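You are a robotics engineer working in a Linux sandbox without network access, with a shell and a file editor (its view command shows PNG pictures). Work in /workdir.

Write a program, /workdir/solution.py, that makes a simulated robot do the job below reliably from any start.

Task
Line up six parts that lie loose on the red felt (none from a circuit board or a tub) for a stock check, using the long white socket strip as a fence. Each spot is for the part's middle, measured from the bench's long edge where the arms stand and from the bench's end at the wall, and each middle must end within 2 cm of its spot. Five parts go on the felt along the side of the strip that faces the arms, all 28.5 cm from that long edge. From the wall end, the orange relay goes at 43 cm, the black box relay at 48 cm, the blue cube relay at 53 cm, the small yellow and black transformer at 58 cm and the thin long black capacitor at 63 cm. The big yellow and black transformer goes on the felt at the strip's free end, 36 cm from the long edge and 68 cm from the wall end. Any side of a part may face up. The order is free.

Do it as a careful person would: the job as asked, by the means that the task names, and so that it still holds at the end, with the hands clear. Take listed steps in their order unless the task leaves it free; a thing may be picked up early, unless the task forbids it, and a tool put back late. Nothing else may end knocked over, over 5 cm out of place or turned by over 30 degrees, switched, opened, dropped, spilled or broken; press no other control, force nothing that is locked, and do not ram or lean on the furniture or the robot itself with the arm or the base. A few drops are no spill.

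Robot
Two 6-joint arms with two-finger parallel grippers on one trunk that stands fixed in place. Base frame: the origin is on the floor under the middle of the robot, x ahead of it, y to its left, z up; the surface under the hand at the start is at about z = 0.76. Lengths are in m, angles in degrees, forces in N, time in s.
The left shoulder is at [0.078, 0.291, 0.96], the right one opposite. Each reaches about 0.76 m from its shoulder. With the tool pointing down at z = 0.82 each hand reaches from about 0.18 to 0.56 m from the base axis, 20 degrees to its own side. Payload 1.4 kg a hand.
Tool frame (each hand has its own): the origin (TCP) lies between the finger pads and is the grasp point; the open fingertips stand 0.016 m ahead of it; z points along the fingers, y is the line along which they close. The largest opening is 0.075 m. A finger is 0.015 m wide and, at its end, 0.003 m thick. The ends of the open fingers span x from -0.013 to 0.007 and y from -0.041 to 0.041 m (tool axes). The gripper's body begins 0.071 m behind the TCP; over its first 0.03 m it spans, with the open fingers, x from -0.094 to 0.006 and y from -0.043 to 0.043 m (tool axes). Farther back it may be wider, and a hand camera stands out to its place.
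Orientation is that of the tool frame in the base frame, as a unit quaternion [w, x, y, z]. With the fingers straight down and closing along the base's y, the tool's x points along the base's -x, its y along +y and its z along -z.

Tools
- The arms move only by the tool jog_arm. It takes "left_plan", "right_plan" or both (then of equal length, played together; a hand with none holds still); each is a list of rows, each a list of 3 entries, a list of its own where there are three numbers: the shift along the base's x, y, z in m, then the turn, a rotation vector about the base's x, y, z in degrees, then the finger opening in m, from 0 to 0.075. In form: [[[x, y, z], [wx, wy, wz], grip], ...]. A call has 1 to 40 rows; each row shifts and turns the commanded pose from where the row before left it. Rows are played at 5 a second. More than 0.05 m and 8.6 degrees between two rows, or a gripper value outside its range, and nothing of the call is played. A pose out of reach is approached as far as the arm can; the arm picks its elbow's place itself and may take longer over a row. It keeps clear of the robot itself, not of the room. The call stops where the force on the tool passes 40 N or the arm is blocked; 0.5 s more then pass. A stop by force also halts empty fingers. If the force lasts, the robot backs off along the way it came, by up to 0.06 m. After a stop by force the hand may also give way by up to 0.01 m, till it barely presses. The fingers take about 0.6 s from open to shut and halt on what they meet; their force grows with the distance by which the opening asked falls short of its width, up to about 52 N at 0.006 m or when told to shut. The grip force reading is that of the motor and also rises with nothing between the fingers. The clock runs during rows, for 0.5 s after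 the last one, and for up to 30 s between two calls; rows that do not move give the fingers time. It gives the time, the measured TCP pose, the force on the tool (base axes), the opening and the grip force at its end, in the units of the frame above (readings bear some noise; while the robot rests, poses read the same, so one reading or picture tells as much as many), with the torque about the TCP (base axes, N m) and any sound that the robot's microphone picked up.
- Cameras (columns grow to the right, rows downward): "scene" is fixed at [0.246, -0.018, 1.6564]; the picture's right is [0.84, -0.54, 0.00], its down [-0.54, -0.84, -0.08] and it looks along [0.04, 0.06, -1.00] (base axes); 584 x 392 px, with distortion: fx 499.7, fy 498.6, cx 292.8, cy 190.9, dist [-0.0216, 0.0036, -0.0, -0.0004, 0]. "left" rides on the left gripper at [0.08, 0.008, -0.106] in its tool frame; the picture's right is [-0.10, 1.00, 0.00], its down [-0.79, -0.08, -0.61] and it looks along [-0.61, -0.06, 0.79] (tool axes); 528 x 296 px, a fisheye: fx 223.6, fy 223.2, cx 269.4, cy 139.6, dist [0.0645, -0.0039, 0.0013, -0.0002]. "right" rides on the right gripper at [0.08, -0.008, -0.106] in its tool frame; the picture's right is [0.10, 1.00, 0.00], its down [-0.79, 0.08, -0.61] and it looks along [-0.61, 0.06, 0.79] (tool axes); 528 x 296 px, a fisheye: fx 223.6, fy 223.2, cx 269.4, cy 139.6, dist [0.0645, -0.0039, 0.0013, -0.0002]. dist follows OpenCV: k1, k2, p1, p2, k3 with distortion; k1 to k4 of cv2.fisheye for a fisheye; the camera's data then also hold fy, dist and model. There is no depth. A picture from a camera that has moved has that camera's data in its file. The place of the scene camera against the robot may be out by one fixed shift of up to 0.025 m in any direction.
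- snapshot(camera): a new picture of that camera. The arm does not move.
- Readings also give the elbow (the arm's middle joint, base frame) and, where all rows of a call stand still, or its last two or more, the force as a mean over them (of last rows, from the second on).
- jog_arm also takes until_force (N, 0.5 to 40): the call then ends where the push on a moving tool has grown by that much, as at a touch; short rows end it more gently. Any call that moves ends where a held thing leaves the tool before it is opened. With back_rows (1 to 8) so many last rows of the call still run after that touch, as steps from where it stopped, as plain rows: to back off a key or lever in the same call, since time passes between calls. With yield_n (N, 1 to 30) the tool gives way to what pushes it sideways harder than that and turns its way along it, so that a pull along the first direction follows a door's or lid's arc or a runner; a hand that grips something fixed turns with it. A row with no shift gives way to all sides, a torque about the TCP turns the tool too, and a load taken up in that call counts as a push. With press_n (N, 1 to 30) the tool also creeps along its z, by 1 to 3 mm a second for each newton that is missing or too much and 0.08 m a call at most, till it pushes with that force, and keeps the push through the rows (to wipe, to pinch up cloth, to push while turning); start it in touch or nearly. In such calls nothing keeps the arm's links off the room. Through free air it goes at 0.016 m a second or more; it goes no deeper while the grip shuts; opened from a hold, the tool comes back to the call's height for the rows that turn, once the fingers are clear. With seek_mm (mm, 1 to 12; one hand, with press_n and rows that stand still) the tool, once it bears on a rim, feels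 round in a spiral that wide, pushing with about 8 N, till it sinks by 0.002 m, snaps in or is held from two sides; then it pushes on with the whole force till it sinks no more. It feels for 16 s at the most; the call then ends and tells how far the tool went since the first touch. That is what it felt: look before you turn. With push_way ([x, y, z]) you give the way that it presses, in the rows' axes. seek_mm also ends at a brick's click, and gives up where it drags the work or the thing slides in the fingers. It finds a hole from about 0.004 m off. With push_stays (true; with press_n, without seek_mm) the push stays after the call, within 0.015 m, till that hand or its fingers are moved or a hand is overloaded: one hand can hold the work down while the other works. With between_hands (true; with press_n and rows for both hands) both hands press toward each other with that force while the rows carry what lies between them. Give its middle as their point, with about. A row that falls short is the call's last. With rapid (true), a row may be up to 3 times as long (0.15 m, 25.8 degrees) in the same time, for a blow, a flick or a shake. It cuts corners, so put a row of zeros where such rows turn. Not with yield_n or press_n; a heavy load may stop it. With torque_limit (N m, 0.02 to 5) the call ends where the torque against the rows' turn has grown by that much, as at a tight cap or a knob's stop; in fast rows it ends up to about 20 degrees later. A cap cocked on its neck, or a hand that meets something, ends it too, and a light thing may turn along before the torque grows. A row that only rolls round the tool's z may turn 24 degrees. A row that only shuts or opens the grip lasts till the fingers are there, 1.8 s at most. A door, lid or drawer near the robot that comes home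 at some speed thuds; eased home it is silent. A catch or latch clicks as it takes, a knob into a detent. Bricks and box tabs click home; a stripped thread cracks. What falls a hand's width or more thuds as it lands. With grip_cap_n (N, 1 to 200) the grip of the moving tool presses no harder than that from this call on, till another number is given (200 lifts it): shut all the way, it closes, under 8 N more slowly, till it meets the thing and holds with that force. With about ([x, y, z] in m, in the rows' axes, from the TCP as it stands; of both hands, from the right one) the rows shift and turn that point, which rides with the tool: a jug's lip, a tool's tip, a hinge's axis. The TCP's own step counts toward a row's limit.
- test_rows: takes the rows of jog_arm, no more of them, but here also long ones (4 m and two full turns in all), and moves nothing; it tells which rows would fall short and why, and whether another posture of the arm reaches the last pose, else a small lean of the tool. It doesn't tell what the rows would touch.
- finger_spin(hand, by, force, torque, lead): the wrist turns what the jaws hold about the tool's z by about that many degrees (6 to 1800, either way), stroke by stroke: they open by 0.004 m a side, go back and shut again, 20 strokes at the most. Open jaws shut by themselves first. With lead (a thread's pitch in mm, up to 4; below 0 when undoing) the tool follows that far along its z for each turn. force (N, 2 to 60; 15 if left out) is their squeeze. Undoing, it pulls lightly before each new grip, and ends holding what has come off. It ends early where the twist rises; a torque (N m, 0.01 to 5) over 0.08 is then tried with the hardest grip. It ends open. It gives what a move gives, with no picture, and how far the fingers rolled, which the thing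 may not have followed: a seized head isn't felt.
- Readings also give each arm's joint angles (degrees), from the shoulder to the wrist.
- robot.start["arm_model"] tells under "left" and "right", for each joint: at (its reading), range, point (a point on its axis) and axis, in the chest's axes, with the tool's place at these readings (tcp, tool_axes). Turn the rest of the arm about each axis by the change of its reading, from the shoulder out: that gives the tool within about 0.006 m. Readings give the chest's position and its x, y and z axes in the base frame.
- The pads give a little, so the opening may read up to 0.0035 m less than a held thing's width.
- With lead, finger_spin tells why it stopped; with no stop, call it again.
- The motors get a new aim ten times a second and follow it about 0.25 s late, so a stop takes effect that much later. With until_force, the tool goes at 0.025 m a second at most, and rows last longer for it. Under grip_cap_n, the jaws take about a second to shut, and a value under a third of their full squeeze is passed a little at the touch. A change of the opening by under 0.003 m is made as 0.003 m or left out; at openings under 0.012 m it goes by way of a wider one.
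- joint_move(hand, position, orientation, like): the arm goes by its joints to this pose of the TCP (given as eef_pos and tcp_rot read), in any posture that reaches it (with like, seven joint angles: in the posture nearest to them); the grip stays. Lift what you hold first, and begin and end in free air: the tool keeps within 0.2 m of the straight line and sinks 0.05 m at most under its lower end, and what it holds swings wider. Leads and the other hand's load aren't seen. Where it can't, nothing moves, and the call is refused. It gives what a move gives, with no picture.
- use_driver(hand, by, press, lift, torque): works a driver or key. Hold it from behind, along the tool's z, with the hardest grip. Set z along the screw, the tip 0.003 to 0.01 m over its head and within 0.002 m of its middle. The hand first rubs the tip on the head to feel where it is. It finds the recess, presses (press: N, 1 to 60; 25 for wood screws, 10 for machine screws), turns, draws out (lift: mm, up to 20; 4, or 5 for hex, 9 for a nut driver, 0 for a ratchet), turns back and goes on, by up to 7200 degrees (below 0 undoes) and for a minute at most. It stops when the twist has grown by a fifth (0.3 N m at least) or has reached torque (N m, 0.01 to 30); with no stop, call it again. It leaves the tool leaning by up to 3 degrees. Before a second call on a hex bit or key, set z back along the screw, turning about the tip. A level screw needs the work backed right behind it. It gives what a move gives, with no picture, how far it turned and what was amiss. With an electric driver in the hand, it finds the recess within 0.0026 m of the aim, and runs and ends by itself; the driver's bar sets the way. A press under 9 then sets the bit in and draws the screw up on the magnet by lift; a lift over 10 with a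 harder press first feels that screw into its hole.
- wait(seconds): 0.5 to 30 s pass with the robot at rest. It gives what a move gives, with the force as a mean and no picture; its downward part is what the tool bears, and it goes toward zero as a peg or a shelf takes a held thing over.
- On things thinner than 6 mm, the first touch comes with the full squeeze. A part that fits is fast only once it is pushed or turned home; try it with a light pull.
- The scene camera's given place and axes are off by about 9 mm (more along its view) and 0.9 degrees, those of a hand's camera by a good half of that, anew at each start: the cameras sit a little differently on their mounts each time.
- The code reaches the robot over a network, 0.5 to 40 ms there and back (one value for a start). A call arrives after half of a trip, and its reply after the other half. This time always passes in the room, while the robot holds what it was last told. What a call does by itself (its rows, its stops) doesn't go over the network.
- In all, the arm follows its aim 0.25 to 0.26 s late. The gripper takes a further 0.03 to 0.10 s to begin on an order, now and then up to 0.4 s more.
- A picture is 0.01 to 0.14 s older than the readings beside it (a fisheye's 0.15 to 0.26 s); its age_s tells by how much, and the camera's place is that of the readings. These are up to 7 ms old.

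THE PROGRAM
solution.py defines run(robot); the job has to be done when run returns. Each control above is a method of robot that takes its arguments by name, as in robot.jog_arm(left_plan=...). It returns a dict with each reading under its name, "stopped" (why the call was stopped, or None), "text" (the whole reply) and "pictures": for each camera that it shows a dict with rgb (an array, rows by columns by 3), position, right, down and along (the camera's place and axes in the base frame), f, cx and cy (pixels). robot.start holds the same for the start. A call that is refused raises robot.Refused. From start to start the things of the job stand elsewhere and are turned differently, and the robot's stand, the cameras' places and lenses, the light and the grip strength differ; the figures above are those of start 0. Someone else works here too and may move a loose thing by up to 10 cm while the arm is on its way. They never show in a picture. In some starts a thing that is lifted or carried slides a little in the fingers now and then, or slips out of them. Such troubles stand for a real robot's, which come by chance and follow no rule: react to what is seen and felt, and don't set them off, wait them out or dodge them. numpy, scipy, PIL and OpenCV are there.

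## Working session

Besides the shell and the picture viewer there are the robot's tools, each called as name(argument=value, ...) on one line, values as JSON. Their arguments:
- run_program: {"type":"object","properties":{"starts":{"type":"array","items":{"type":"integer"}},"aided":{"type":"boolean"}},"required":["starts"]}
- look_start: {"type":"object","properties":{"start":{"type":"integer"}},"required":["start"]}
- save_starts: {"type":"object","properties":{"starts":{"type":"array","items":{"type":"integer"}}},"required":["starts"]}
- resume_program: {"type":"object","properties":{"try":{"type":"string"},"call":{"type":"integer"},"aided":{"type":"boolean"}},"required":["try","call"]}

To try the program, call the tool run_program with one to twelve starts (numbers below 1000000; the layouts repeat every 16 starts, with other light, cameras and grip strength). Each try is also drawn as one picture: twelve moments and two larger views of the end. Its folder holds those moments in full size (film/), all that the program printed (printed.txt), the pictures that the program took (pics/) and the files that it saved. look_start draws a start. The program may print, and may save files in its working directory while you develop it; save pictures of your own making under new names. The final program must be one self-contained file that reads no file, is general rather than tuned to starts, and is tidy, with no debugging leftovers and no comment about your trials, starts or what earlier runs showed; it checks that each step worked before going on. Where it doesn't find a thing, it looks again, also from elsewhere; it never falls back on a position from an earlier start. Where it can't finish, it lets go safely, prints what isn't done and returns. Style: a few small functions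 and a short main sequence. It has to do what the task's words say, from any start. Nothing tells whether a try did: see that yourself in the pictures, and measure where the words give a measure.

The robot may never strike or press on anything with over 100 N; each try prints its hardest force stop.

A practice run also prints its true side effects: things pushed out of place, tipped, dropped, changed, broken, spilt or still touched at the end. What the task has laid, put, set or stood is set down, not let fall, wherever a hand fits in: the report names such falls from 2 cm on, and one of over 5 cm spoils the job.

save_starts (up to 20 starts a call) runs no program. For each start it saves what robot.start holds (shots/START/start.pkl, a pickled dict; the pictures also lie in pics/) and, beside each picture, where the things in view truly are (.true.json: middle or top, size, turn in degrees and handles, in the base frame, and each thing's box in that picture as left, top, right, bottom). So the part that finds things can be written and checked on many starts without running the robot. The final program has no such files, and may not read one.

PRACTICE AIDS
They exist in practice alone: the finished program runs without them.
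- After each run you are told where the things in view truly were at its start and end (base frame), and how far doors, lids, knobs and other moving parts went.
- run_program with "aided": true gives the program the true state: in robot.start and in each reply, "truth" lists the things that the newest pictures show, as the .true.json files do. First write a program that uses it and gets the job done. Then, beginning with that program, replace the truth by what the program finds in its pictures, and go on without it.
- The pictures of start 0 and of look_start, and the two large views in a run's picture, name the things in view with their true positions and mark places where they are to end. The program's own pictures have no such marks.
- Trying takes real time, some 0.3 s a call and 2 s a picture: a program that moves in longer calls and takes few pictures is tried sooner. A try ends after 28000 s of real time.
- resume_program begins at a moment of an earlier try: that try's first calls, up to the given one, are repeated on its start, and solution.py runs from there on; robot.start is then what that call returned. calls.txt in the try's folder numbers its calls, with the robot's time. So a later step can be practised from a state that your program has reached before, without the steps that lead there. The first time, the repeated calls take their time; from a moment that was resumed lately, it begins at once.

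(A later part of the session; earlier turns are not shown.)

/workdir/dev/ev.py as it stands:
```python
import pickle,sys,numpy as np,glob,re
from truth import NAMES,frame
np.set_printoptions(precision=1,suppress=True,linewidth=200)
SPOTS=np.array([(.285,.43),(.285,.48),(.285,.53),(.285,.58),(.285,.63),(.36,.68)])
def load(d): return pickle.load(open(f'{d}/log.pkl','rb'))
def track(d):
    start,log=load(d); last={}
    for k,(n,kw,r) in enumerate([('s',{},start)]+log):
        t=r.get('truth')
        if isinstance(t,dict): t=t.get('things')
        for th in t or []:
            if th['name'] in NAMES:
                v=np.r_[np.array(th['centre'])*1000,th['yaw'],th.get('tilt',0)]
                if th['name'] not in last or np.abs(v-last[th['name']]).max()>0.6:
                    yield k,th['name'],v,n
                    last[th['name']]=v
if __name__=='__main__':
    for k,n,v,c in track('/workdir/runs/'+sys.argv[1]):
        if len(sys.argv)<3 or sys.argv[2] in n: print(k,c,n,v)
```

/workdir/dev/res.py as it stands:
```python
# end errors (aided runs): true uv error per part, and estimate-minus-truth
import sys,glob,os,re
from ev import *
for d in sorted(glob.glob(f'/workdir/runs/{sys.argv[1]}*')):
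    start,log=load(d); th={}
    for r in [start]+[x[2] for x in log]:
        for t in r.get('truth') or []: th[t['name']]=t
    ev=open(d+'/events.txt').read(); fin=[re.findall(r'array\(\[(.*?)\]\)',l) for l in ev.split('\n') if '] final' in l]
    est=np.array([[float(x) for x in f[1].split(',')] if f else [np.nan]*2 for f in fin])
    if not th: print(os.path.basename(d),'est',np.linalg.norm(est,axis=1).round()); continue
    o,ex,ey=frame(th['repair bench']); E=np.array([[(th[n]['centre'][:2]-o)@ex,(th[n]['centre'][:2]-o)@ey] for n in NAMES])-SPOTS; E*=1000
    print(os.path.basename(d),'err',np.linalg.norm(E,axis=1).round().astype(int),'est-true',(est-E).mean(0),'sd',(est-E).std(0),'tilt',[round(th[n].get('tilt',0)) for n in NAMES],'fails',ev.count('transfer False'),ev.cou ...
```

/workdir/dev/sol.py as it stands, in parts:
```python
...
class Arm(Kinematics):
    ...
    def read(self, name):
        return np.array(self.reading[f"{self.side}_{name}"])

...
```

run_program(starts=[72,71,77,63,48,54,49,59], aided=true)

```text
start 72: the program ran to its end; ended at 497 s after 193 calls; force stops 0; side effects: none; picture: runs/018_start72/film.png
truly, at the start (base frame, m): orange power relay middle [0.203, 0.203, 0.77], turned 146.0 degrees; repair bench middle [0.785, 0.092, 0.745], turned 135.0 degrees; blue relay middle [0.267, 0.206, 0.767], turned 65.0 degrees; small yellow transformer middle [0.35, 0.269, 0.767], turned 61.0 degrees; black relay middle [0.269, 0.354, 0.767], turned 135.0 degrees; long black capacitor middle [0.339, 0.226, 0.766], turned -135.0 degrees; spare transformer middle [0.491, 0.264, 0.775], turned -87.0 degrees; blue disc varistor middle [0.465, 0.063, 0.77], turned 135.0 degrees; yellow box capacitor middle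 [0.479, 0.083, 0.77], turned 135.0 degrees; bench mains switch middle [0.282, 0.566, 0.797], turned to -12.0 degrees (shut -12.0, open 12.0); brown can capacitor middle [0.489, 0.048, 0.77], turned 135.0 degrees; soldering iron plug middle [0.472, 0.387, 0.804], turned 135.0 degrees; yellow taped choke middle [0.505, 0.066, 0.77], turned 135.0 degrees; blue box capacitor middle [0.499, 0.119, 0.77], turned 135.0 degrees; green power supply board middle [0.523, 0.071, 0.769], turned 135.0 degrees; cross screwdriver middle [0.552, -0.156, 0.775], turned 135.0 degrees
truly, at the end (base frame, m): orange power relay middle [0.291, 0.445, 0.77], turned -1.0 degrees; repair bench middle [0.785, 0.092, 0.745], turned 135.0 degrees; blue relay middle [0.364, 0.38, 0.767], turned 46.0 degrees; small yellow transformer middle [0.397, 0.342, 0.767], turned 45.0 degrees; black relay middle [0.332, 0.414, 0.767], turned -135.0 degrees; long black capacitor middle [0.436, 0.312, 0.766], turned -45.0 degrees; spare transformer middle [0.526, 0.323, 0.775], turned -119.0 degrees; soldering iron plug middle [0.472, 0.387, 0.804], turned 135.0 degrees; bench mains switch middle [0.282, 0.566, 0.797], turned to -12.0 degrees (shut -12.0, open 12.0); blue box capacitor middle [0.499, 0.119, 0.77], turned 135.0 degrees; yellow box capacitor middle [0.479, 0.083, 0.77], turned 135.0 degrees; blue disc varistor middle [0.465, 0.063, 0.77], turned 135.0 degrees; cross screwdriver middle [0.552, -0.156, 0.775], turned 135.0 degrees; yellow taped choke middle [0.505, 0.066, 0.77], turned 135.0 degrees; brown can capacitor middle [0.489, 0.048, 0.77], turned 135.0 degrees; green power supply board middle [0.523, 0.071, 0.769], turned 135.0 degrees
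truly, parts that move: bench mains switch turns from -12 (shut) to 12 (open) degrees: -12 at the start, -12 to -12 on the way, -12 at the end; multimeter dial turns from 0 (shut) to 180 (open) degrees: 0 at the start, 0 to 0 on the way, 0 at the end
calls 193 views 36 transfers 6 stops 1 robot 497s real 566s

start 71: the program ran to its end; ended at 521 s after 208 calls; force stops 0; side effects: none; picture: runs/018_start71/film.png
truly, at the start (base frame, m): orange power relay middle [0.573, -0.083, 0.77], turned -25.0 degrees; repair bench middle [0.304, -0.714, 0.745], turned 45.0 degrees; blue relay middle [0.448, -0.108, 0.767], turned 174.0 degrees; small yellow transformer middle [0.57, -0.243, 0.767], turned 67.0 degrees; black relay middle [0.566, -0.198, 0.767], turned 45.0 degrees; long black capacitor middle [0.438, -0.269, 0.766], turned 135.0 degrees; spare transformer middle [0.407, -0.321, 0.775], turned 12.0 degrees; blue box capacitor middle [0.332, -0.428, 0.77], turned 45.0 degrees; yellow box capacitor middle [0.295, -0.409, 0.77], turned 45.0 degrees; blue disc varistor middle [0.275, -0.394, 0.77], turned 45.0 degrees; yellow taped choke middle [0.278, -0.434, 0.77], turned 45.0 degrees; brown can capacitor middle [0.26, -0.419, 0.77], turned 45.0 degrees; green power supply board middle [0.283, -0.453, 0.769], turned 45.0 degrees; solder wire reel middle [0.397, -0.591, 0.774], turned 25.0 degrees; soldering iron plug middle [0.6, -0.402, 0.804], turned 45.0 degrees; black flux brush middle [0.241, -0.635, 0.764], turned 48.0 degrees
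truly, at the end (base frame, m): orange power relay middle [0.658, -0.221, 0.77], turned -120.0 degrees; repair bench middle [0.304, -0.714, 0.745], turned 45.0 degrees; blue relay middle [0.59, -0.294, 0.767], turned 45.0 degrees; small yellow transformer middle [0.555, -0.326, 0.767], turned 44.0 degrees; black relay middle [0.626, -0.257, 0.767], turned 60.0 degrees; long black capacitor middle [0.521, -0.363, 0.766], turned 44.0 degrees; spare transformer middle [0.535, -0.455, 0.775], turned 135.0 degrees; blue disc varistor middle [0.275, -0.394, 0.77], turned 45.0 degrees; yellow box capacitor middle [0.295, -0.409, 0.77], turned 45.0 degrees; brown can capacitor middle [0.26, -0.419, 0.77], turned 45.0 degrees; yellow taped choke middle [0.278, -0.434, 0.77], turned 45.0 degrees; blue box capacitor middle [0.332, -0.428, 0.77], turned 45.0 degrees; bottom second parts cabinet drawer middle [0.446, 0.486, 0.949], slid to 0.0 (shut 0.0, open 0.125); green power supply board middle [0.283, -0.453, 0.769], turned 45.0 degrees; bottom third parts cabinet drawer middle [0.514, 0.417, 0.949], slid to 0.0 (shut 0.0, open 0.125); third third parts cabinet drawer middle [0.514, 0.417, 1.022], slid to 0.0 (shut 0.0, open 0.125)
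truly, parts that move: bottom third parts cabinet drawer slides from 0 (shut) to 125 (open) mm: 0 at the start, 0 to 0 on the way, 0 at the end; third third parts cabinet drawer slides from 0 (shut) to 125 (open) mm: 0 at the start, 0 to 0 on the way, 0 at the end; bottom right parts cabinet drawer slides from 0 (shut) to 125 (open) mm: 0 at the start, 0 to 0 on the way, 0 at the end; third right parts cabinet drawer slides from 0 (shut) to 125 (open) mm: 0 at the start, 0 to 0 on the way, 0 at the end; second right parts cabinet drawer slides from 0 (shut) to 125 (open) mm: 0 at the start, 0 to 0 on the way, 0 at the end; second second parts cabinet drawer slides from 0 (shut) to 125 (open) mm: 0 at the start, 0 to 0 on the way, 0 at the end; top third parts cabinet drawer slides from 0 (shut) to 125 (open) mm: 0 at the start, 0 to 0 on the way, 0 at the end; bottom second parts cabinet drawer slides from 0 (shut) to 125 (open) mm: 0 at the start, 0 to 0 on the way, 0 at the end
calls 208 views 40 transfers 6 stops 0 robot 521s real 565s

start 77: the program ran to its end; ended at 511 s after 207 calls; force stops 0; side effects: none; picture: runs/018_start77/film.png
truly, at the start (base frame, m): orange power relay middle [0.374, 0.06, 0.77], turned 32.0 degrees; repair bench middle [0.127, -0.608, 0.745], turned 45.0 degrees; blue relay middle [0.318, -0.095, 0.767], turned -111.0 degrees; small yellow transformer middle [0.339, -0.184, 0.767], turned -86.0 degrees; black relay middle [0.389, -0.092, 0.767], turned 45.0 degrees; long black capacitor middle [0.262, -0.163, 0.766], turned 135.0 degrees; spare transformer middle [0.269, -0.231, 0.775], turned -167.0 degrees; soldering iron plug middle [0.423, -0.296, 0.804], turned 45.0 degrees; blue box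 capacitor middle [0.155, -0.322, 0.77], turned 45.0 degrees; green power supply board middle [0.106, -0.347, 0.769], turned 45.0 degrees; solder wire reel middle [0.22, -0.485, 0.774], turned 25.0 degrees; bench mains switch middle [0.601, -0.106, 0.797], turned to -12.0 degrees (shut -12.0, open 12.0); insulating tape middle [0.318, -0.601, 0.769], turned 45.0 degrees; black flux brush middle [0.065, -0.528, 0.764], turned 48.0 degrees; brass wool middle [0.202, -0.626, 0.781], slid to -0.0 (shut 0.0, open 0.014); black test probe middle [0.615, -0.325, 0.765], turned -45.0 degrees
truly, at the end (base frame, m): orange power relay middle [0.484, -0.123, 0.77], turned 46.0 degrees; repair bench middle [0.127, -0.608, 0.745], turned 45.0 degrees; blue relay middle [0.412, -0.191, 0.767], turned -135.0 degrees; small yellow transformer middle [0.378, -0.227, 0.767], turned -135.0 degrees; black relay middle [0.448, -0.155, 0.767], turned 45.0 degrees; long black capacitor middle [0.341, -0.259, 0.766], turned -165.0 degrees; spare transformer middle [0.355, -0.35, 0.775], turned 136.0 degrees; soldering iron plug middle [0.423, -0.296, 0.804], turned 45.0 degrees; bottom right parts cabinet drawer middle [0.406, 0.455, 0.949], slid to 0.0 (shut 0.0, open 0.125); blue box capacitor middle [0.155, -0.322, 0.77], turned 45.0 degrees; green power supply board middle [0.106, -0.347, 0.769], turned 45.0 degrees; solder wire reel middle [0.22, -0.485, 0.774], turned 25.0 degrees; insulating tape middle [0.318, -0.601, 0.769], turned 45.0 degrees; black flux brush middle [0.065, -0.528, 0.764], turned 48.0 degrees; brass wool middle [0.202, -0.626, 0.781], slid to -0.0 (shut 0.0, open 0.014); brass wool tip cleaner middle [0.202, -0.626, 0.775], turned 45.0 degrees
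truly, parts that move: bench mains switch turns from -12 (shut) to 12 (open) degrees: -12 at the start, -12 to -12 on the way, -12 at the end; brass wool slides from 0 (shut) to 14 (open) mm: -0 at the start, -0 to -0 on the way, -0 at the end; bottom right parts cabinet drawer slides from 0 (shut) to 125 (open) mm: 0 at the start, 0 to 0 on the way, 0 at the end; multimeter dial turns from 0 (shut) to 180 (open) degrees: 0 at the start, 0 to 0 on the way, 0 at the end; second right parts cabinet drawer slides from 0 (shut) to 125 (open) mm: 0 at the start, 0 to 0 on the way, 0 at the end; top right parts cabinet drawer slides from 0 (shut) to 125 (open) mm: 0 at the start, 0 to 0 on the way, 0 at the end; second third parts cabinet drawer slides from 0 (shut) to 125 (open) mm: 0 at the start, 0 to 0 on the way, 0 at the end; bottom second parts cabinet drawer slides from 0 (shut) to 125 (open) mm: 0 at the start, 0 to 0 on the way, 0 at the end
calls 207 views 40 transfers 6 stops 0 robot 511s real 581s

start 63: the program ran to its end; ended at 484 s after 188 calls; force stops 0; side effects: none; picture: runs/018_start63/film.png
truly, at the start (base frame, m): orange power relay middle [0.234, 0.236, 0.77], turned 53.0 degrees; repair bench middle [0.52, -0.39, 0.745], turned 90.0 degrees; blue relay middle [0.185, 0.131, 0.767], turned -117.0 degrees; small yellow transformer middle [0.32, 0.096, 0.767], turned 14.0 degrees; black relay middle [0.34, 0.16, 0.767], turned 90.0 degrees; long black capacitor middle [0.3, 0.02, 0.766], turned -180.0 degrees; spare transformer middle [0.356, -0.11, 0.775], turned 166.0 degrees; bench mains switch middle [0.5, 0.301, 0.797], turned to -12.0 degrees (shut -12.0, open 12.0); yellow box capacitor middle [0.298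, -0.18, 0.77], turned 90.0 degrees; blue box capacitor middle [0.337, -0.168, 0.77], turned 90.0 degrees; blue disc varistor middle [0.273, -0.184, 0.77], turned 90.0 degrees; brown can capacitor middle [0.28, -0.212, 0.77], turned 90.0 degrees; yellow taped choke middle [0.304, -0.21, 0.77], turned 90.0 degrees; soldering iron plug middle [0.508, 0.04, 0.804], turned 90.0 degrees; green power supply board middle [0.32, -0.22, 0.769], turned 90.0 degrees; solder wire reel middle [0.498, -0.237, 0.774], turned 70.0 degrees
truly, at the end (base frame, m): orange power relay middle [0.426, 0.209, 0.77], turned 90.0 degrees; repair bench middle [0.52, -0.39, 0.745], turned 90.0 degrees; blue relay middle [0.417, 0.106, 0.767], turned 135.0 degrees; small yellow transformer middle [0.426, 0.061, 0.767], turned 0.0 degrees; black relay middle [0.424, 0.16, 0.767], turned 90.0 degrees; long black capacitor middle [0.423, 0.014, 0.766], turned 90.0 degrees; spare transformer middle [0.497, -0.042, 0.775], turned -179.0 degrees; brown can capacitor middle [0.28, -0.212, 0.77], turned 90.0 degrees; yellow taped choke middle [0.304, -0.21, 0.77], turned 90.0 degrees; green power supply board middle [0.32, -0.22, 0.769], turned 90.0 degrees; blue disc varistor middle [0.273, -0.184, 0.77], turned 90.0 degrees; yellow box capacitor middle [0.298, -0.18, 0.77], turned 90.0 degrees; blue box capacitor middle [0.337, -0.168, 0.77], turned 90.0 degrees; cross screwdriver middle [0.18, -0.4, 0.775], turned 90.0 degrees; black flux brush middle [0.419, -0.378, 0.764], turned 93.0 degrees; bench mains switch middle [0.5, 0.301, 0.797], turned to -12.0 degrees (shut -12.0, open 12.0)
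truly, parts that move: bench mains switch turns from -12 (shut) to 12 (open) degrees: -12 at the start, -12 to -12 on the way, -12 at the end; bottom right parts cabinet drawer slides from 0 (shut) to 125 (open) mm: 0 at the start, 0 to 0 on the way, 0 at the end
calls 188 views 34 transfers 6 stops 0 robot 484s real 544s

start 48: the program ran to its end; ended at 489 s after 190 calls; force stops 0; side effects: none; picture: runs/018_start48/film.png
truly, at the start (base frame, m): orange power relay middle [0.265, 0.206, 0.77], turned 48.0 degrees; repair bench middle [0.57, -0.44, 0.745], turned 90.0 degrees; blue relay middle [0.287, 0.034, 0.767], turned 121.0 degrees; small yellow transformer middle [0.395, 0.012, 0.767], turned -160.0 degrees; black relay middle [0.39, 0.11, 0.767], turned 90.0 degrees; long black capacitor middle [0.35, -0.03, 0.766], turned -180.0 degrees; spare transformer middle [0.381, -0.138, 0.775], turned -118.0 degrees; yellow box capacitor middle [0.348, -0.23, 0.77], turned 90.0 degrees; blue box capacitor middle [0.387, -0.218, 0.77], turned 90.0 degrees; brown can capacitor middle [0.33, -0.262, 0.77], turned 90.0 degrees; yellow taped choke middle [0.354, -0.26, 0.77], turned 90.0 degrees; green power supply board middle [0.37, -0.27, 0.769], turned 90.0 degrees; soldering iron plug middle [0.558, -0.01, 0.804], turned 90.0 degrees; bench mains switch middle [0.55, 0.251, 0.797], turned to -12.0 degrees (shut -12.0, open 12.0); solder wire reel middle [0.548, -0.287, 0.774], turned 70.0 degrees; black flux brush middle [0.469, -0.428, 0.764], turned 93.0 degrees
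truly, at the end (base frame, m): orange power relay middle [0.472, 0.161, 0.77], turned 92.0 degrees; repair bench middle [0.57, -0.44, 0.745], turned 90.0 degrees; blue relay middle [0.471, 0.06, 0.767], turned 180.0 degrees; small yellow transformer middle [0.475, 0.011, 0.767], turned 180.0 degrees; black relay middle [0.474, 0.11, 0.767], turned 90.0 degrees; long black capacitor middle [0.471, -0.037, 0.766], turned -91.0 degrees; spare transformer middle [0.549, -0.092, 0.775], turned -2.0 degrees; brown can capacitor middle [0.33, -0.262, 0.77], turned 90.0 degrees; blue disc varistor middle [0.323, -0.234, 0.77], turned 90.0 degrees; yellow taped choke middle [0.354, -0.26, 0.77], turned 90.0 degrees; yellow box capacitor middle [0.348, -0.23, 0.77], turned 90.0 degrees; green power supply board middle [0.37, -0.27, 0.769], turned 90.0 degrees; blue box capacitor middle [0.387, -0.218, 0.77], turned 90.0 degrees; cross screwdriver middle [0.23, -0.45, 0.775], turned 90.0 degrees; black flux brush middle [0.469, -0.428, 0.764], turned 93.0 degrees; bench mains switch middle [0.55, 0.251, 0.797], turned to -12.0 degrees (shut -12.0, open 12.0)
truly, parts that move: bench mains switch turns from -12 (shut) to 12 (open) degrees: -12 at the start, -12 to -12 on the way, -12 at the end; second right parts cabinet drawer slides from 0 (shut) to 125 (open) mm: 0 at the start, 0 to 0 on the way, 0 at the end; multimeter dial turns from 0 (shut) to 180 (open) degrees: 0 at the start, 0 to 0 on the way, 0 at the end; third right parts cabinet drawer slides from 0 (shut) to 125 (open) mm: 0 at the start, 0 to 0 on the way, 0 at the end; top right parts cabinet drawer slides from 0 (shut) to 125 (open) mm: 0 at the start, 0 to 0 on the way, 0 at the end; third third parts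 cabinet drawer slides from 0 (shut) to 125 (open) mm: 0 at the start, 0 to 0 on the way, 0 at the end; bottom right parts cabinet drawer slides from 0 (shut) to 125 (open) mm: 0 at the start, 0 to 0 on the way, 0 at the end
calls 190 views 34 transfers 6 stops 0 robot 489s real 550s

start 54: the program ran to its end; ended at 495 s after 195 calls; force stops 0; side effects: none; picture: runs/018_start54/film.png
truly, at the start (base frame, m): orange power relay middle [0.3, 0.176, 0.77], turned 106.0 degrees; repair bench middle [0.62, -0.44, 0.745], turned 90.0 degrees; blue relay middle [0.329, 0.062, 0.767], turned 72.0 degrees; small yellow transformer middle [0.449, 0.015, 0.767], turned 101.0 degrees; black relay middle [0.44, 0.11, 0.767], turned 90.0 degrees; long black capacitor middle [0.4, -0.03, 0.766], turned -180.0 degrees; spare transformer middle [0.444, -0.077, 0.775], turned -86.0 degrees; yellow box capacitor middle [0.398, -0.23, 0.77], turned 90.0 degrees; blue box capacitor middle [0.437, -0.218, 0.77], turned 90.0 degrees; brown can capacitor middle [0.38, -0.262, 0.77], turned 90.0 degrees; yellow taped choke middle [0.404, -0.26, 0.77], turned 90.0 degrees; green power supply board middle [0.42, -0.27, 0.769], turned 90.0 degrees; soldering iron plug middle [0.608, -0.01, 0.804], turned 90.0 degrees; bench mains switch middle [0.6, 0.251, 0.797], turned to -12.0 degrees (shut -12.0, open 12.0); solder wire reel middle [0.598, -0.287, 0.774], turned 70.0 degrees; cross screwdriver middle [0.28, -0.45, 0.775], turned 90.0 degrees
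truly, at the end (base frame, m): orange power relay middle [0.521, 0.16, 0.77], turned 175.0 degrees; repair bench middle [0.62, -0.44, 0.745], turned 90.0 degrees; blue relay middle [0.525, 0.059, 0.767], turned 90.0 degrees; small yellow transformer middle [0.526, 0.01, 0.767], turned 90.0 degrees; black relay middle [0.524, 0.109, 0.767], turned 90.0 degrees; long black capacitor middle [0.523, -0.037, 0.766], turned 90.0 degrees; spare transformer middle [0.599, -0.096, 0.775], turned -14.0 degrees; brown can capacitor middle [0.38, -0.262, 0.77], turned 90.0 degrees; yellow taped choke middle [0.404, -0.26, 0.77], turned 90.0 degrees; yellow box capacitor middle [0.398, -0.23, 0.77], turned 90.0 degrees; green power supply board middle [0.42, -0.27, 0.769], turned 90.0 degrees; cross screwdriver middle [0.28, -0.45, 0.775], turned 90.0 degrees; blue box capacitor middle [0.437, -0.218, 0.77], turned 90.0 degrees; second right parts cabinet drawer middle [0.065, 0.509, 1.095], slid to 0.0 (shut 0.0, open 0.125); black flux brush middle [0.519, -0.428, 0.764], turned 93.0 degrees; top right parts cabinet drawer middle [0.065, 0.509, 1.168], slid to 0.0 (shut 0.0, open 0.125)
truly, parts that move: bench mains switch turns from -12 (shut) to 12 (open) degrees: -12 at the start, -12 to -12 on the way, -12 at the end; bottom right parts cabinet drawer slides from 0 (shut) to 125 (open) mm: 0 at the start, 0 to 0 on the way, 0 at the end; third right parts cabinet drawer slides from 0 (shut) to 125 (open) mm: 0 at the start, 0 to 0 on the way, 0 at the end; second right parts cabinet drawer slides from 0 (shut) to 125 (open) mm: 0 at the start, 0 to 0 on the way, 0 at the end; top right parts cabinet drawer slides from 0 (shut) to 125 (open) mm: 0 at the start, 0 to 0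 on the way, 0 at the end
calls 195 views 34 transfers 6 stops 0 robot 495s real 556s

start 49: the program ran to its end; ended at 500 s after 195 calls; force stops 0; side effects: none; picture: runs/018_start49/film.png
truly, at the start (base frame, m): orange power relay middle [0.329, 0.26, 0.77], turned 148.0 degrees; repair bench middle [0.62, -0.39, 0.745], turned 90.0 degrees; blue relay middle [0.266, 0.124, 0.767], turned 104.0 degrees; small yellow transformer middle [0.42, 0.078, 0.767], turned 160.0 degrees; black relay middle [0.44, 0.16, 0.767], turned 90.0 degrees; long black capacitor middle [0.4, 0.02, 0.766], turned -180.0 degrees; spare transformer middle [0.445, -0.078, 0.775], turned -28.0 degrees; blue disc varistor middle [0.373, -0.184, 0.77], turned 90.0 degrees; yellow box capacitor middle [0.398, -0.18, 0.77], turned 90.0 degrees; blue box capacitor middle [0.437, -0.168, 0.77], turned 90.0 degrees; brown can capacitor middle [0.38, -0.212, 0.77], turned 90.0 degrees; yellow taped choke middle [0.404, -0.21, 0.77], turned 90.0 degrees; green power supply board middle [0.42, -0.22, 0.769], turned 90.0 degrees; bench mains switch middle [0.6, 0.301, 0.797], turned to -12.0 degrees (shut -12.0, open 12.0); soldering iron plug middle [0.608, 0.04, 0.804], turned 90.0 degrees; solder wire reel middle [0.598, -0.237, 0.774], turned 70.0 degrees
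truly, at the end (base frame, m): orange power relay middle [0.526, 0.212, 0.77], turned 91.0 degrees; repair bench middle [0.62, -0.39, 0.745], turned 90.0 degrees; blue relay middle [0.524, 0.108, 0.767], turned 180.0 degrees; small yellow transformer middle [0.522, 0.057, 0.767], turned -180.0 degrees; black relay middle [0.523, 0.157, 0.767], turned 91.0 degrees; long black capacitor middle [0.524, 0.008, 0.766], turned -90.0 degrees; spare transformer middle [0.599, -0.039, 0.775], turned -29.0 degrees; cross screwdriver middle [0.28, -0.4, 0.775], turned 90.0 degrees; brown can capacitor middle [0.38, -0.212, 0.77], turned 90.0 degrees; blue disc varistor middle [0.373, -0.184, 0.77], turned 90.0 degrees; yellow taped choke middle [0.404, -0.21, 0.77], turned 90.0 degrees; green power supply board middle [0.42, -0.22, 0.769], turned 90.0 degrees; yellow box capacitor middle [0.398, -0.18, 0.77], turned 90.0 degrees; blue box capacitor middle [0.437, -0.168, 0.77], turned 90.0 degrees; black flux brush middle [0.519, -0.378, 0.764], turned 93.0 degrees; bench mains switch middle [0.6, 0.301, 0.797], turned to -12.0 degrees (shut -12.0, open 12.0)
truly, parts that move: bench mains switch turns from -12 (shut) to 12 (open) degrees: -12 at the start, -12 to -12 on the way, -12 at the end; bottom right parts cabinet drawer slides from 0 (shut) to 125 (open) mm: 0 at the start, 0 to 0 on the way, 0 at the end; third right parts cabinet drawer slides from 0 (shut) to 125 (open) mm: 0 at the start, 0 to 0 on the way, 0 at the end; second right parts cabinet drawer slides from 0 (shut) to 125 (open) mm: 0 at the start, 0 to 0 on the way, 0 at the end
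calls 195 views 36 transfers 6 stops 0 robot 500s real 560s

start 59: the program ran to its end; ended at 487 s after 194 calls; force stops 0; side effects: none; picture: runs/018_start59/film.png
truly, at the start (base frame, m): orange power relay middle [0.263, 0.242, 0.77], turned -62.0 degrees; repair bench middle [0.57, -0.44, 0.745], turned 90.0 degrees; blue relay middle [0.286, 0.08, 0.767], turned 38.0 degrees; small yellow transformer middle [0.426, 0.081, 0.767], turned 98.0 degrees; black relay middle [0.39, 0.11, 0.767], turned 90.0 degrees; long black capacitor middle [0.35, -0.03, 0.766], turned -180.0 degrees; spare transformer middle [0.399, -0.079, 0.775], turned 124.0 degrees; blue disc varistor middle [0.323, -0.234, 0.77], turned 90.0 degrees; yellow box capacitor middle [0.348, -0.23, 0.77], turned 90.0 degrees; blue box capacitor middle [0.387, -0.218, 0.77], turned 90.0 degrees; brown can capacitor middle [0.33, -0.262, 0.77], turned 90.0 degrees; yellow taped choke middle [0.354, -0.26, 0.77], turned 90.0 degrees; green power supply board middle [0.37, -0.27, 0.769], turned 90.0 degrees; soldering iron plug middle [0.558, -0.01, 0.804], turned 90.0 degrees; bench mains switch middle [0.55, 0.251, 0.797], turned to -12.0 degrees (shut -12.0, open 12.0); solder wire reel middle [0.548, -0.287, 0.774], turned 70.0 degrees
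truly, at the end (base frame, m): orange power relay middle [0.472, 0.159, 0.77], turned -1.0 degrees; repair bench middle [0.57, -0.44, 0.745], turned 90.0 degrees; blue relay middle [0.474, 0.06, 0.767], turned 90.0 degrees; small yellow transformer middle [0.475, 0.009, 0.767], turned 92.0 degrees; black relay middle [0.476, 0.109, 0.767], turned 90.0 degrees; long black capacitor middle [0.479, -0.038, 0.766], turned 90.0 degrees; spare transformer middle [0.55, -0.099, 0.775], turned 166.0 degrees; brown can capacitor middle [0.33, -0.262, 0.77], turned 90.0 degrees; blue disc varistor middle [0.323, -0.234, 0.77], turned 90.0 degrees; yellow taped choke middle [0.354, -0.26, 0.77], turned 90.0 degrees; yellow box capacitor middle [0.348, -0.23, 0.77], turned 90.0 degrees; green power supply board middle [0.37, -0.27, 0.769], turned 90.0 degrees; blue box capacitor middle [0.387, -0.218, 0.77], turned 90.0 degrees; cross screwdriver middle [0.23, -0.45, 0.775], turned 90.0 degrees; black flux brush middle [0.47, -0.428, 0.764], turned 93.0 degrees; solder wire reel middle [0.548, -0.287, 0.774], turned 70.0 degrees
truly, parts that move: bench mains switch turns from -12 (shut) to 12 (open) degrees: -12 at the start, -12 to -12 on the way, -12 at the end; third right parts cabinet drawer slides from 0 (shut) to 125 (open) mm: 0 at the start, 0 to 0 on the way, 0 at the end; second right parts cabinet drawer slides from 0 (shut) to 125 (open) mm: 0 at the start, 0 to 0 on the way, 0 at the end; top right parts cabinet drawer slides from 0 (shut) to 125 (open) mm: 0 at the start, 0 to 0 on the way, 0 at the end; bottom right parts cabinet drawer slides from 0 (shut) to 125 (open) mm: 0 at the start, 0 to 0 on the way, 0 at the end
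calls 194 views 34 transfers 6 stops 0 robot 487s real 518s
```

```bash
cd /workdir/dev; export OMP_NUM_THREADS=1; python res.py 018; grep -h -B6 -A6 STOPPED ../runs/018_start72/events.txt | cut -c1-220; echo; grep -c "ok=False" ../runs/018_*/events.txt; grep -h "ok=False" ../runs/018_*/events.txt | cut -c1-170 | awk '{print}' | head -50
```

```text
018_start48 err [3 1 4 1 5 2] est-true [0.9 2.2] sd [1.2 1.4] tilt [0, 0, 0, 0, 90, 0] fails 0 0 0
018_start49 err [2 4 2 4 2 1] est-true [0.6 2.1] sd [1.  1.8] tilt [0, 0, 0, 0, 90, 0] fails 0 0 0
018_start54 err [4 1 1 1 4 6] est-true [1.2 2.8] sd [1.  1.3] tilt [0, 0, 0, 0, 90, 0] fails 0 0 0
018_start59 err [3 1 1 1 4 9] est-true [0.4 1. ] sd [1. 1.] tilt [0, 0, 0, 0, 90, 0] fails 0 0 0
018_start63 err [1 1 9 1 4 4] est-true [0.8 3.3] sd [2.  0.9] tilt [0, 0, 0, 0, 90, 0] fails 0 0 0
018_start71 err [3 1 1 3 2 4] est-true [ 1.6 -0.1] sd [0.9 0.9] tilt [0, 0, 0, 0, 90, 0] fails 0 0 0
018_start72 err [5 3 2 3 4 4] est-true [2.9 2.8] sd [0.7 1.8] tilt [0, 0, 0, 0, 90, 0] fails 0 0 0
018_start77 err [6 3 4 4 2 6] est-true [ 0.6 -1.5] sd [1.3 0.6] tilt [0, 0, 0, 0, 90, 0] fails 0 0 0
[169 t 438.0]     * set_fingers left 50.5 -> 50.8 force 0.2 F [-2.8 -0.5  0. ]
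[170 t 440.7]     * move left [202, 207, 819] [40, -25, 0] ok=True miss [-1.9  0.7  0.1] rot 0.8 F [1.  1.  1.6] open 50.8
[170 t 440.7]     lower left [202, 207, 783] [40, -25, 0]
[171 t 442.7]       * move left [202, 207, 798] [40, -25, 0] ok=True miss [ 0.1 -0.1  0.3] rot 0.5 F [-1.1 -0.1  1.2] open 50.8
[172 t 445.0]       * move left [202, 207, 783] [40, -25, 0] ok=True miss [-0.3 -0.5  0. ] rot 0.2 F [0.4 0.4 2. ] open 50.8
[172 t 445.0]     -> lower True
[173 t 447.4]       STOPPED jog_arm stopped in row 1 (left hand): the held thing left the tool; the commanded pose is now the measured one {'grip_cap_n': 18}
[173 t 447.4]     * set_fingers left 0.0 -> 28.6 force 15.4 F [ 0.   0.2 -0.1]
[174 t 450.2]     * move left [202, 207, 819] [40, -25, 0] ok=True miss [5.2 0.  1.9] rot 1.0 F [-0.6 -0.2 -2.9] open 28.6
[175 t 457.1]     * move left [292, 450, 819] [-90, -25, 0] ok=True miss [-2.  -2.4 -0.9] rot 0.2 F [ 2.4 -1.  -1.9] open 28.6
[175 t 457.1]     lower left [292, 450, 783] [-90, -25, 0]
[176 t 459.1]       * move left [292, 450, 798] [-90, -25, 0] ok=True miss [-1.6  0.7 -0.7] rot 0.6 F [ 0.5 -0.7  1.9] open 28.6
[177 t 461.4]       * move left [292, 450, 783] [-90, -25, 0] ok=True miss [-0.  -1.2 -0.1] rot 0.3 F [-0.8  0.4  1.4] open 28.6

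../runs/018_start48/events.txt:1
../runs/018_start49/events.txt:1
../runs/018_start54/events.txt:2
../runs/018_start59/events.txt:1
../runs/018_start63/events.txt:0
../runs/018_start71/events.txt:2
../runs/018_start72/events.txt:0
../runs/018_start77/events.txt:0
[ 78 t 193.3]       * move right [549, -87, 789] [90, 25, 0] ok=False miss [2.  0.9 6.4] rot 0.8 F [ 0.  -0.3  0.5] open 36.1
[175 t 455.5]       * move right [442, -82, 789] [60, 20, 0] ok=False miss [-0.9  0.7 -3.6] rot 0.2 F [2.7 0.8 0.1] open 51.0
[ 78 t 194.9]       * move left [521, 65, 780] [0, 20, 0] ok=False miss [-2.2  2.6  0.7] rot 0.6 F [-4.5  2.   2.6] open 16.0
[118 t 302.0]       * move right [597, -97, 789] [75, 40, 0] ok=False miss [0.5 0.2 3.2] rot 0.3 F [ 2.1 -1.1  1.3] open 35.7
[152 t 387.0]       * move right [351, -34, 795] [90, 20, 0] ok=False miss [4.1 1.5 0.9] rot 0.5 F [-2.3 -2.   0.6] open 30.0
[ 77 t 191.4]       * move right [540, -450, 789] [45, 20, 0] ok=False miss [ 1.5 -0.1  3.3] rot 0.4 F [0.3 0.4 0.8] open 35.7
[136 t 348.6]       * move right [659, -214, 795] [-30, 40, 0] ok=False miss [2.7 2.3 4.9] rot 0.4 F [-3.1 -1.4 -1.6] open 28.6
```

```bash
cd /workdir/dev; cp p1.py p1_v12.py; cp p2.py p2_v12.py; cp p3.py p3_v12.py; awk 'length>120 {print FILENAME":"FNR": "length": "$0}' p1.py p2.py p3.py; python -m pyflakes sol.py 2>&1 | head; python - <<'EOF'
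import ast,re
s=open('sol.py').read(); t=ast.parse(s)
names=[n.name for n in ast.walk(t) if isinstance(n,(ast.FunctionDef,ast.ClassDef))]+[x.id for n in t.body if isinstance(n,ast.Assign) for tg in n.targets for x in ast.walk(tg) if isinstance(x,ast.Name)]
print([n for n in names if len(re.findall(r'\b'+n+r'\b',s))<2])
print(sorted([(n.end_lineno-n.lineno+1,n.name) for n in ast.walk(t) if isinstance(n,ast.FunctionDef)])[-10:])
EOF
```

```text
p1.py:415: 137:         if match < 0.3 or min(weight[inside].mean(), weight[ring].mean() + 0.15) < 0.4 or not part.yellow[0] <= yellow <= part.yellow[1]:
p2.py:200: 129:                 bare |= np.linalg.norm((FLOOR_PLAN - part.stay.centre)[..., :2], axis=2) < 0.5 * np.hypot(*part.size[:2]) + 0.003
p2.py:225: 121:         return any(np.linalg.norm(other.stay.centre[:2] - place) < 0.045 for other in self.strays() if other is not part)
python3.13: No module named pyflakes
[]
[(14, 'solve'), (16, 'get_bearings'), (16, 'track'), (18, 'colour_layers'), (18, 'pick_options'), (19, 'find_bench'), (19, 'plan_move'), (22, 'transfer'), (26, 'match_silhouette'), (42, 'adjust')]
```

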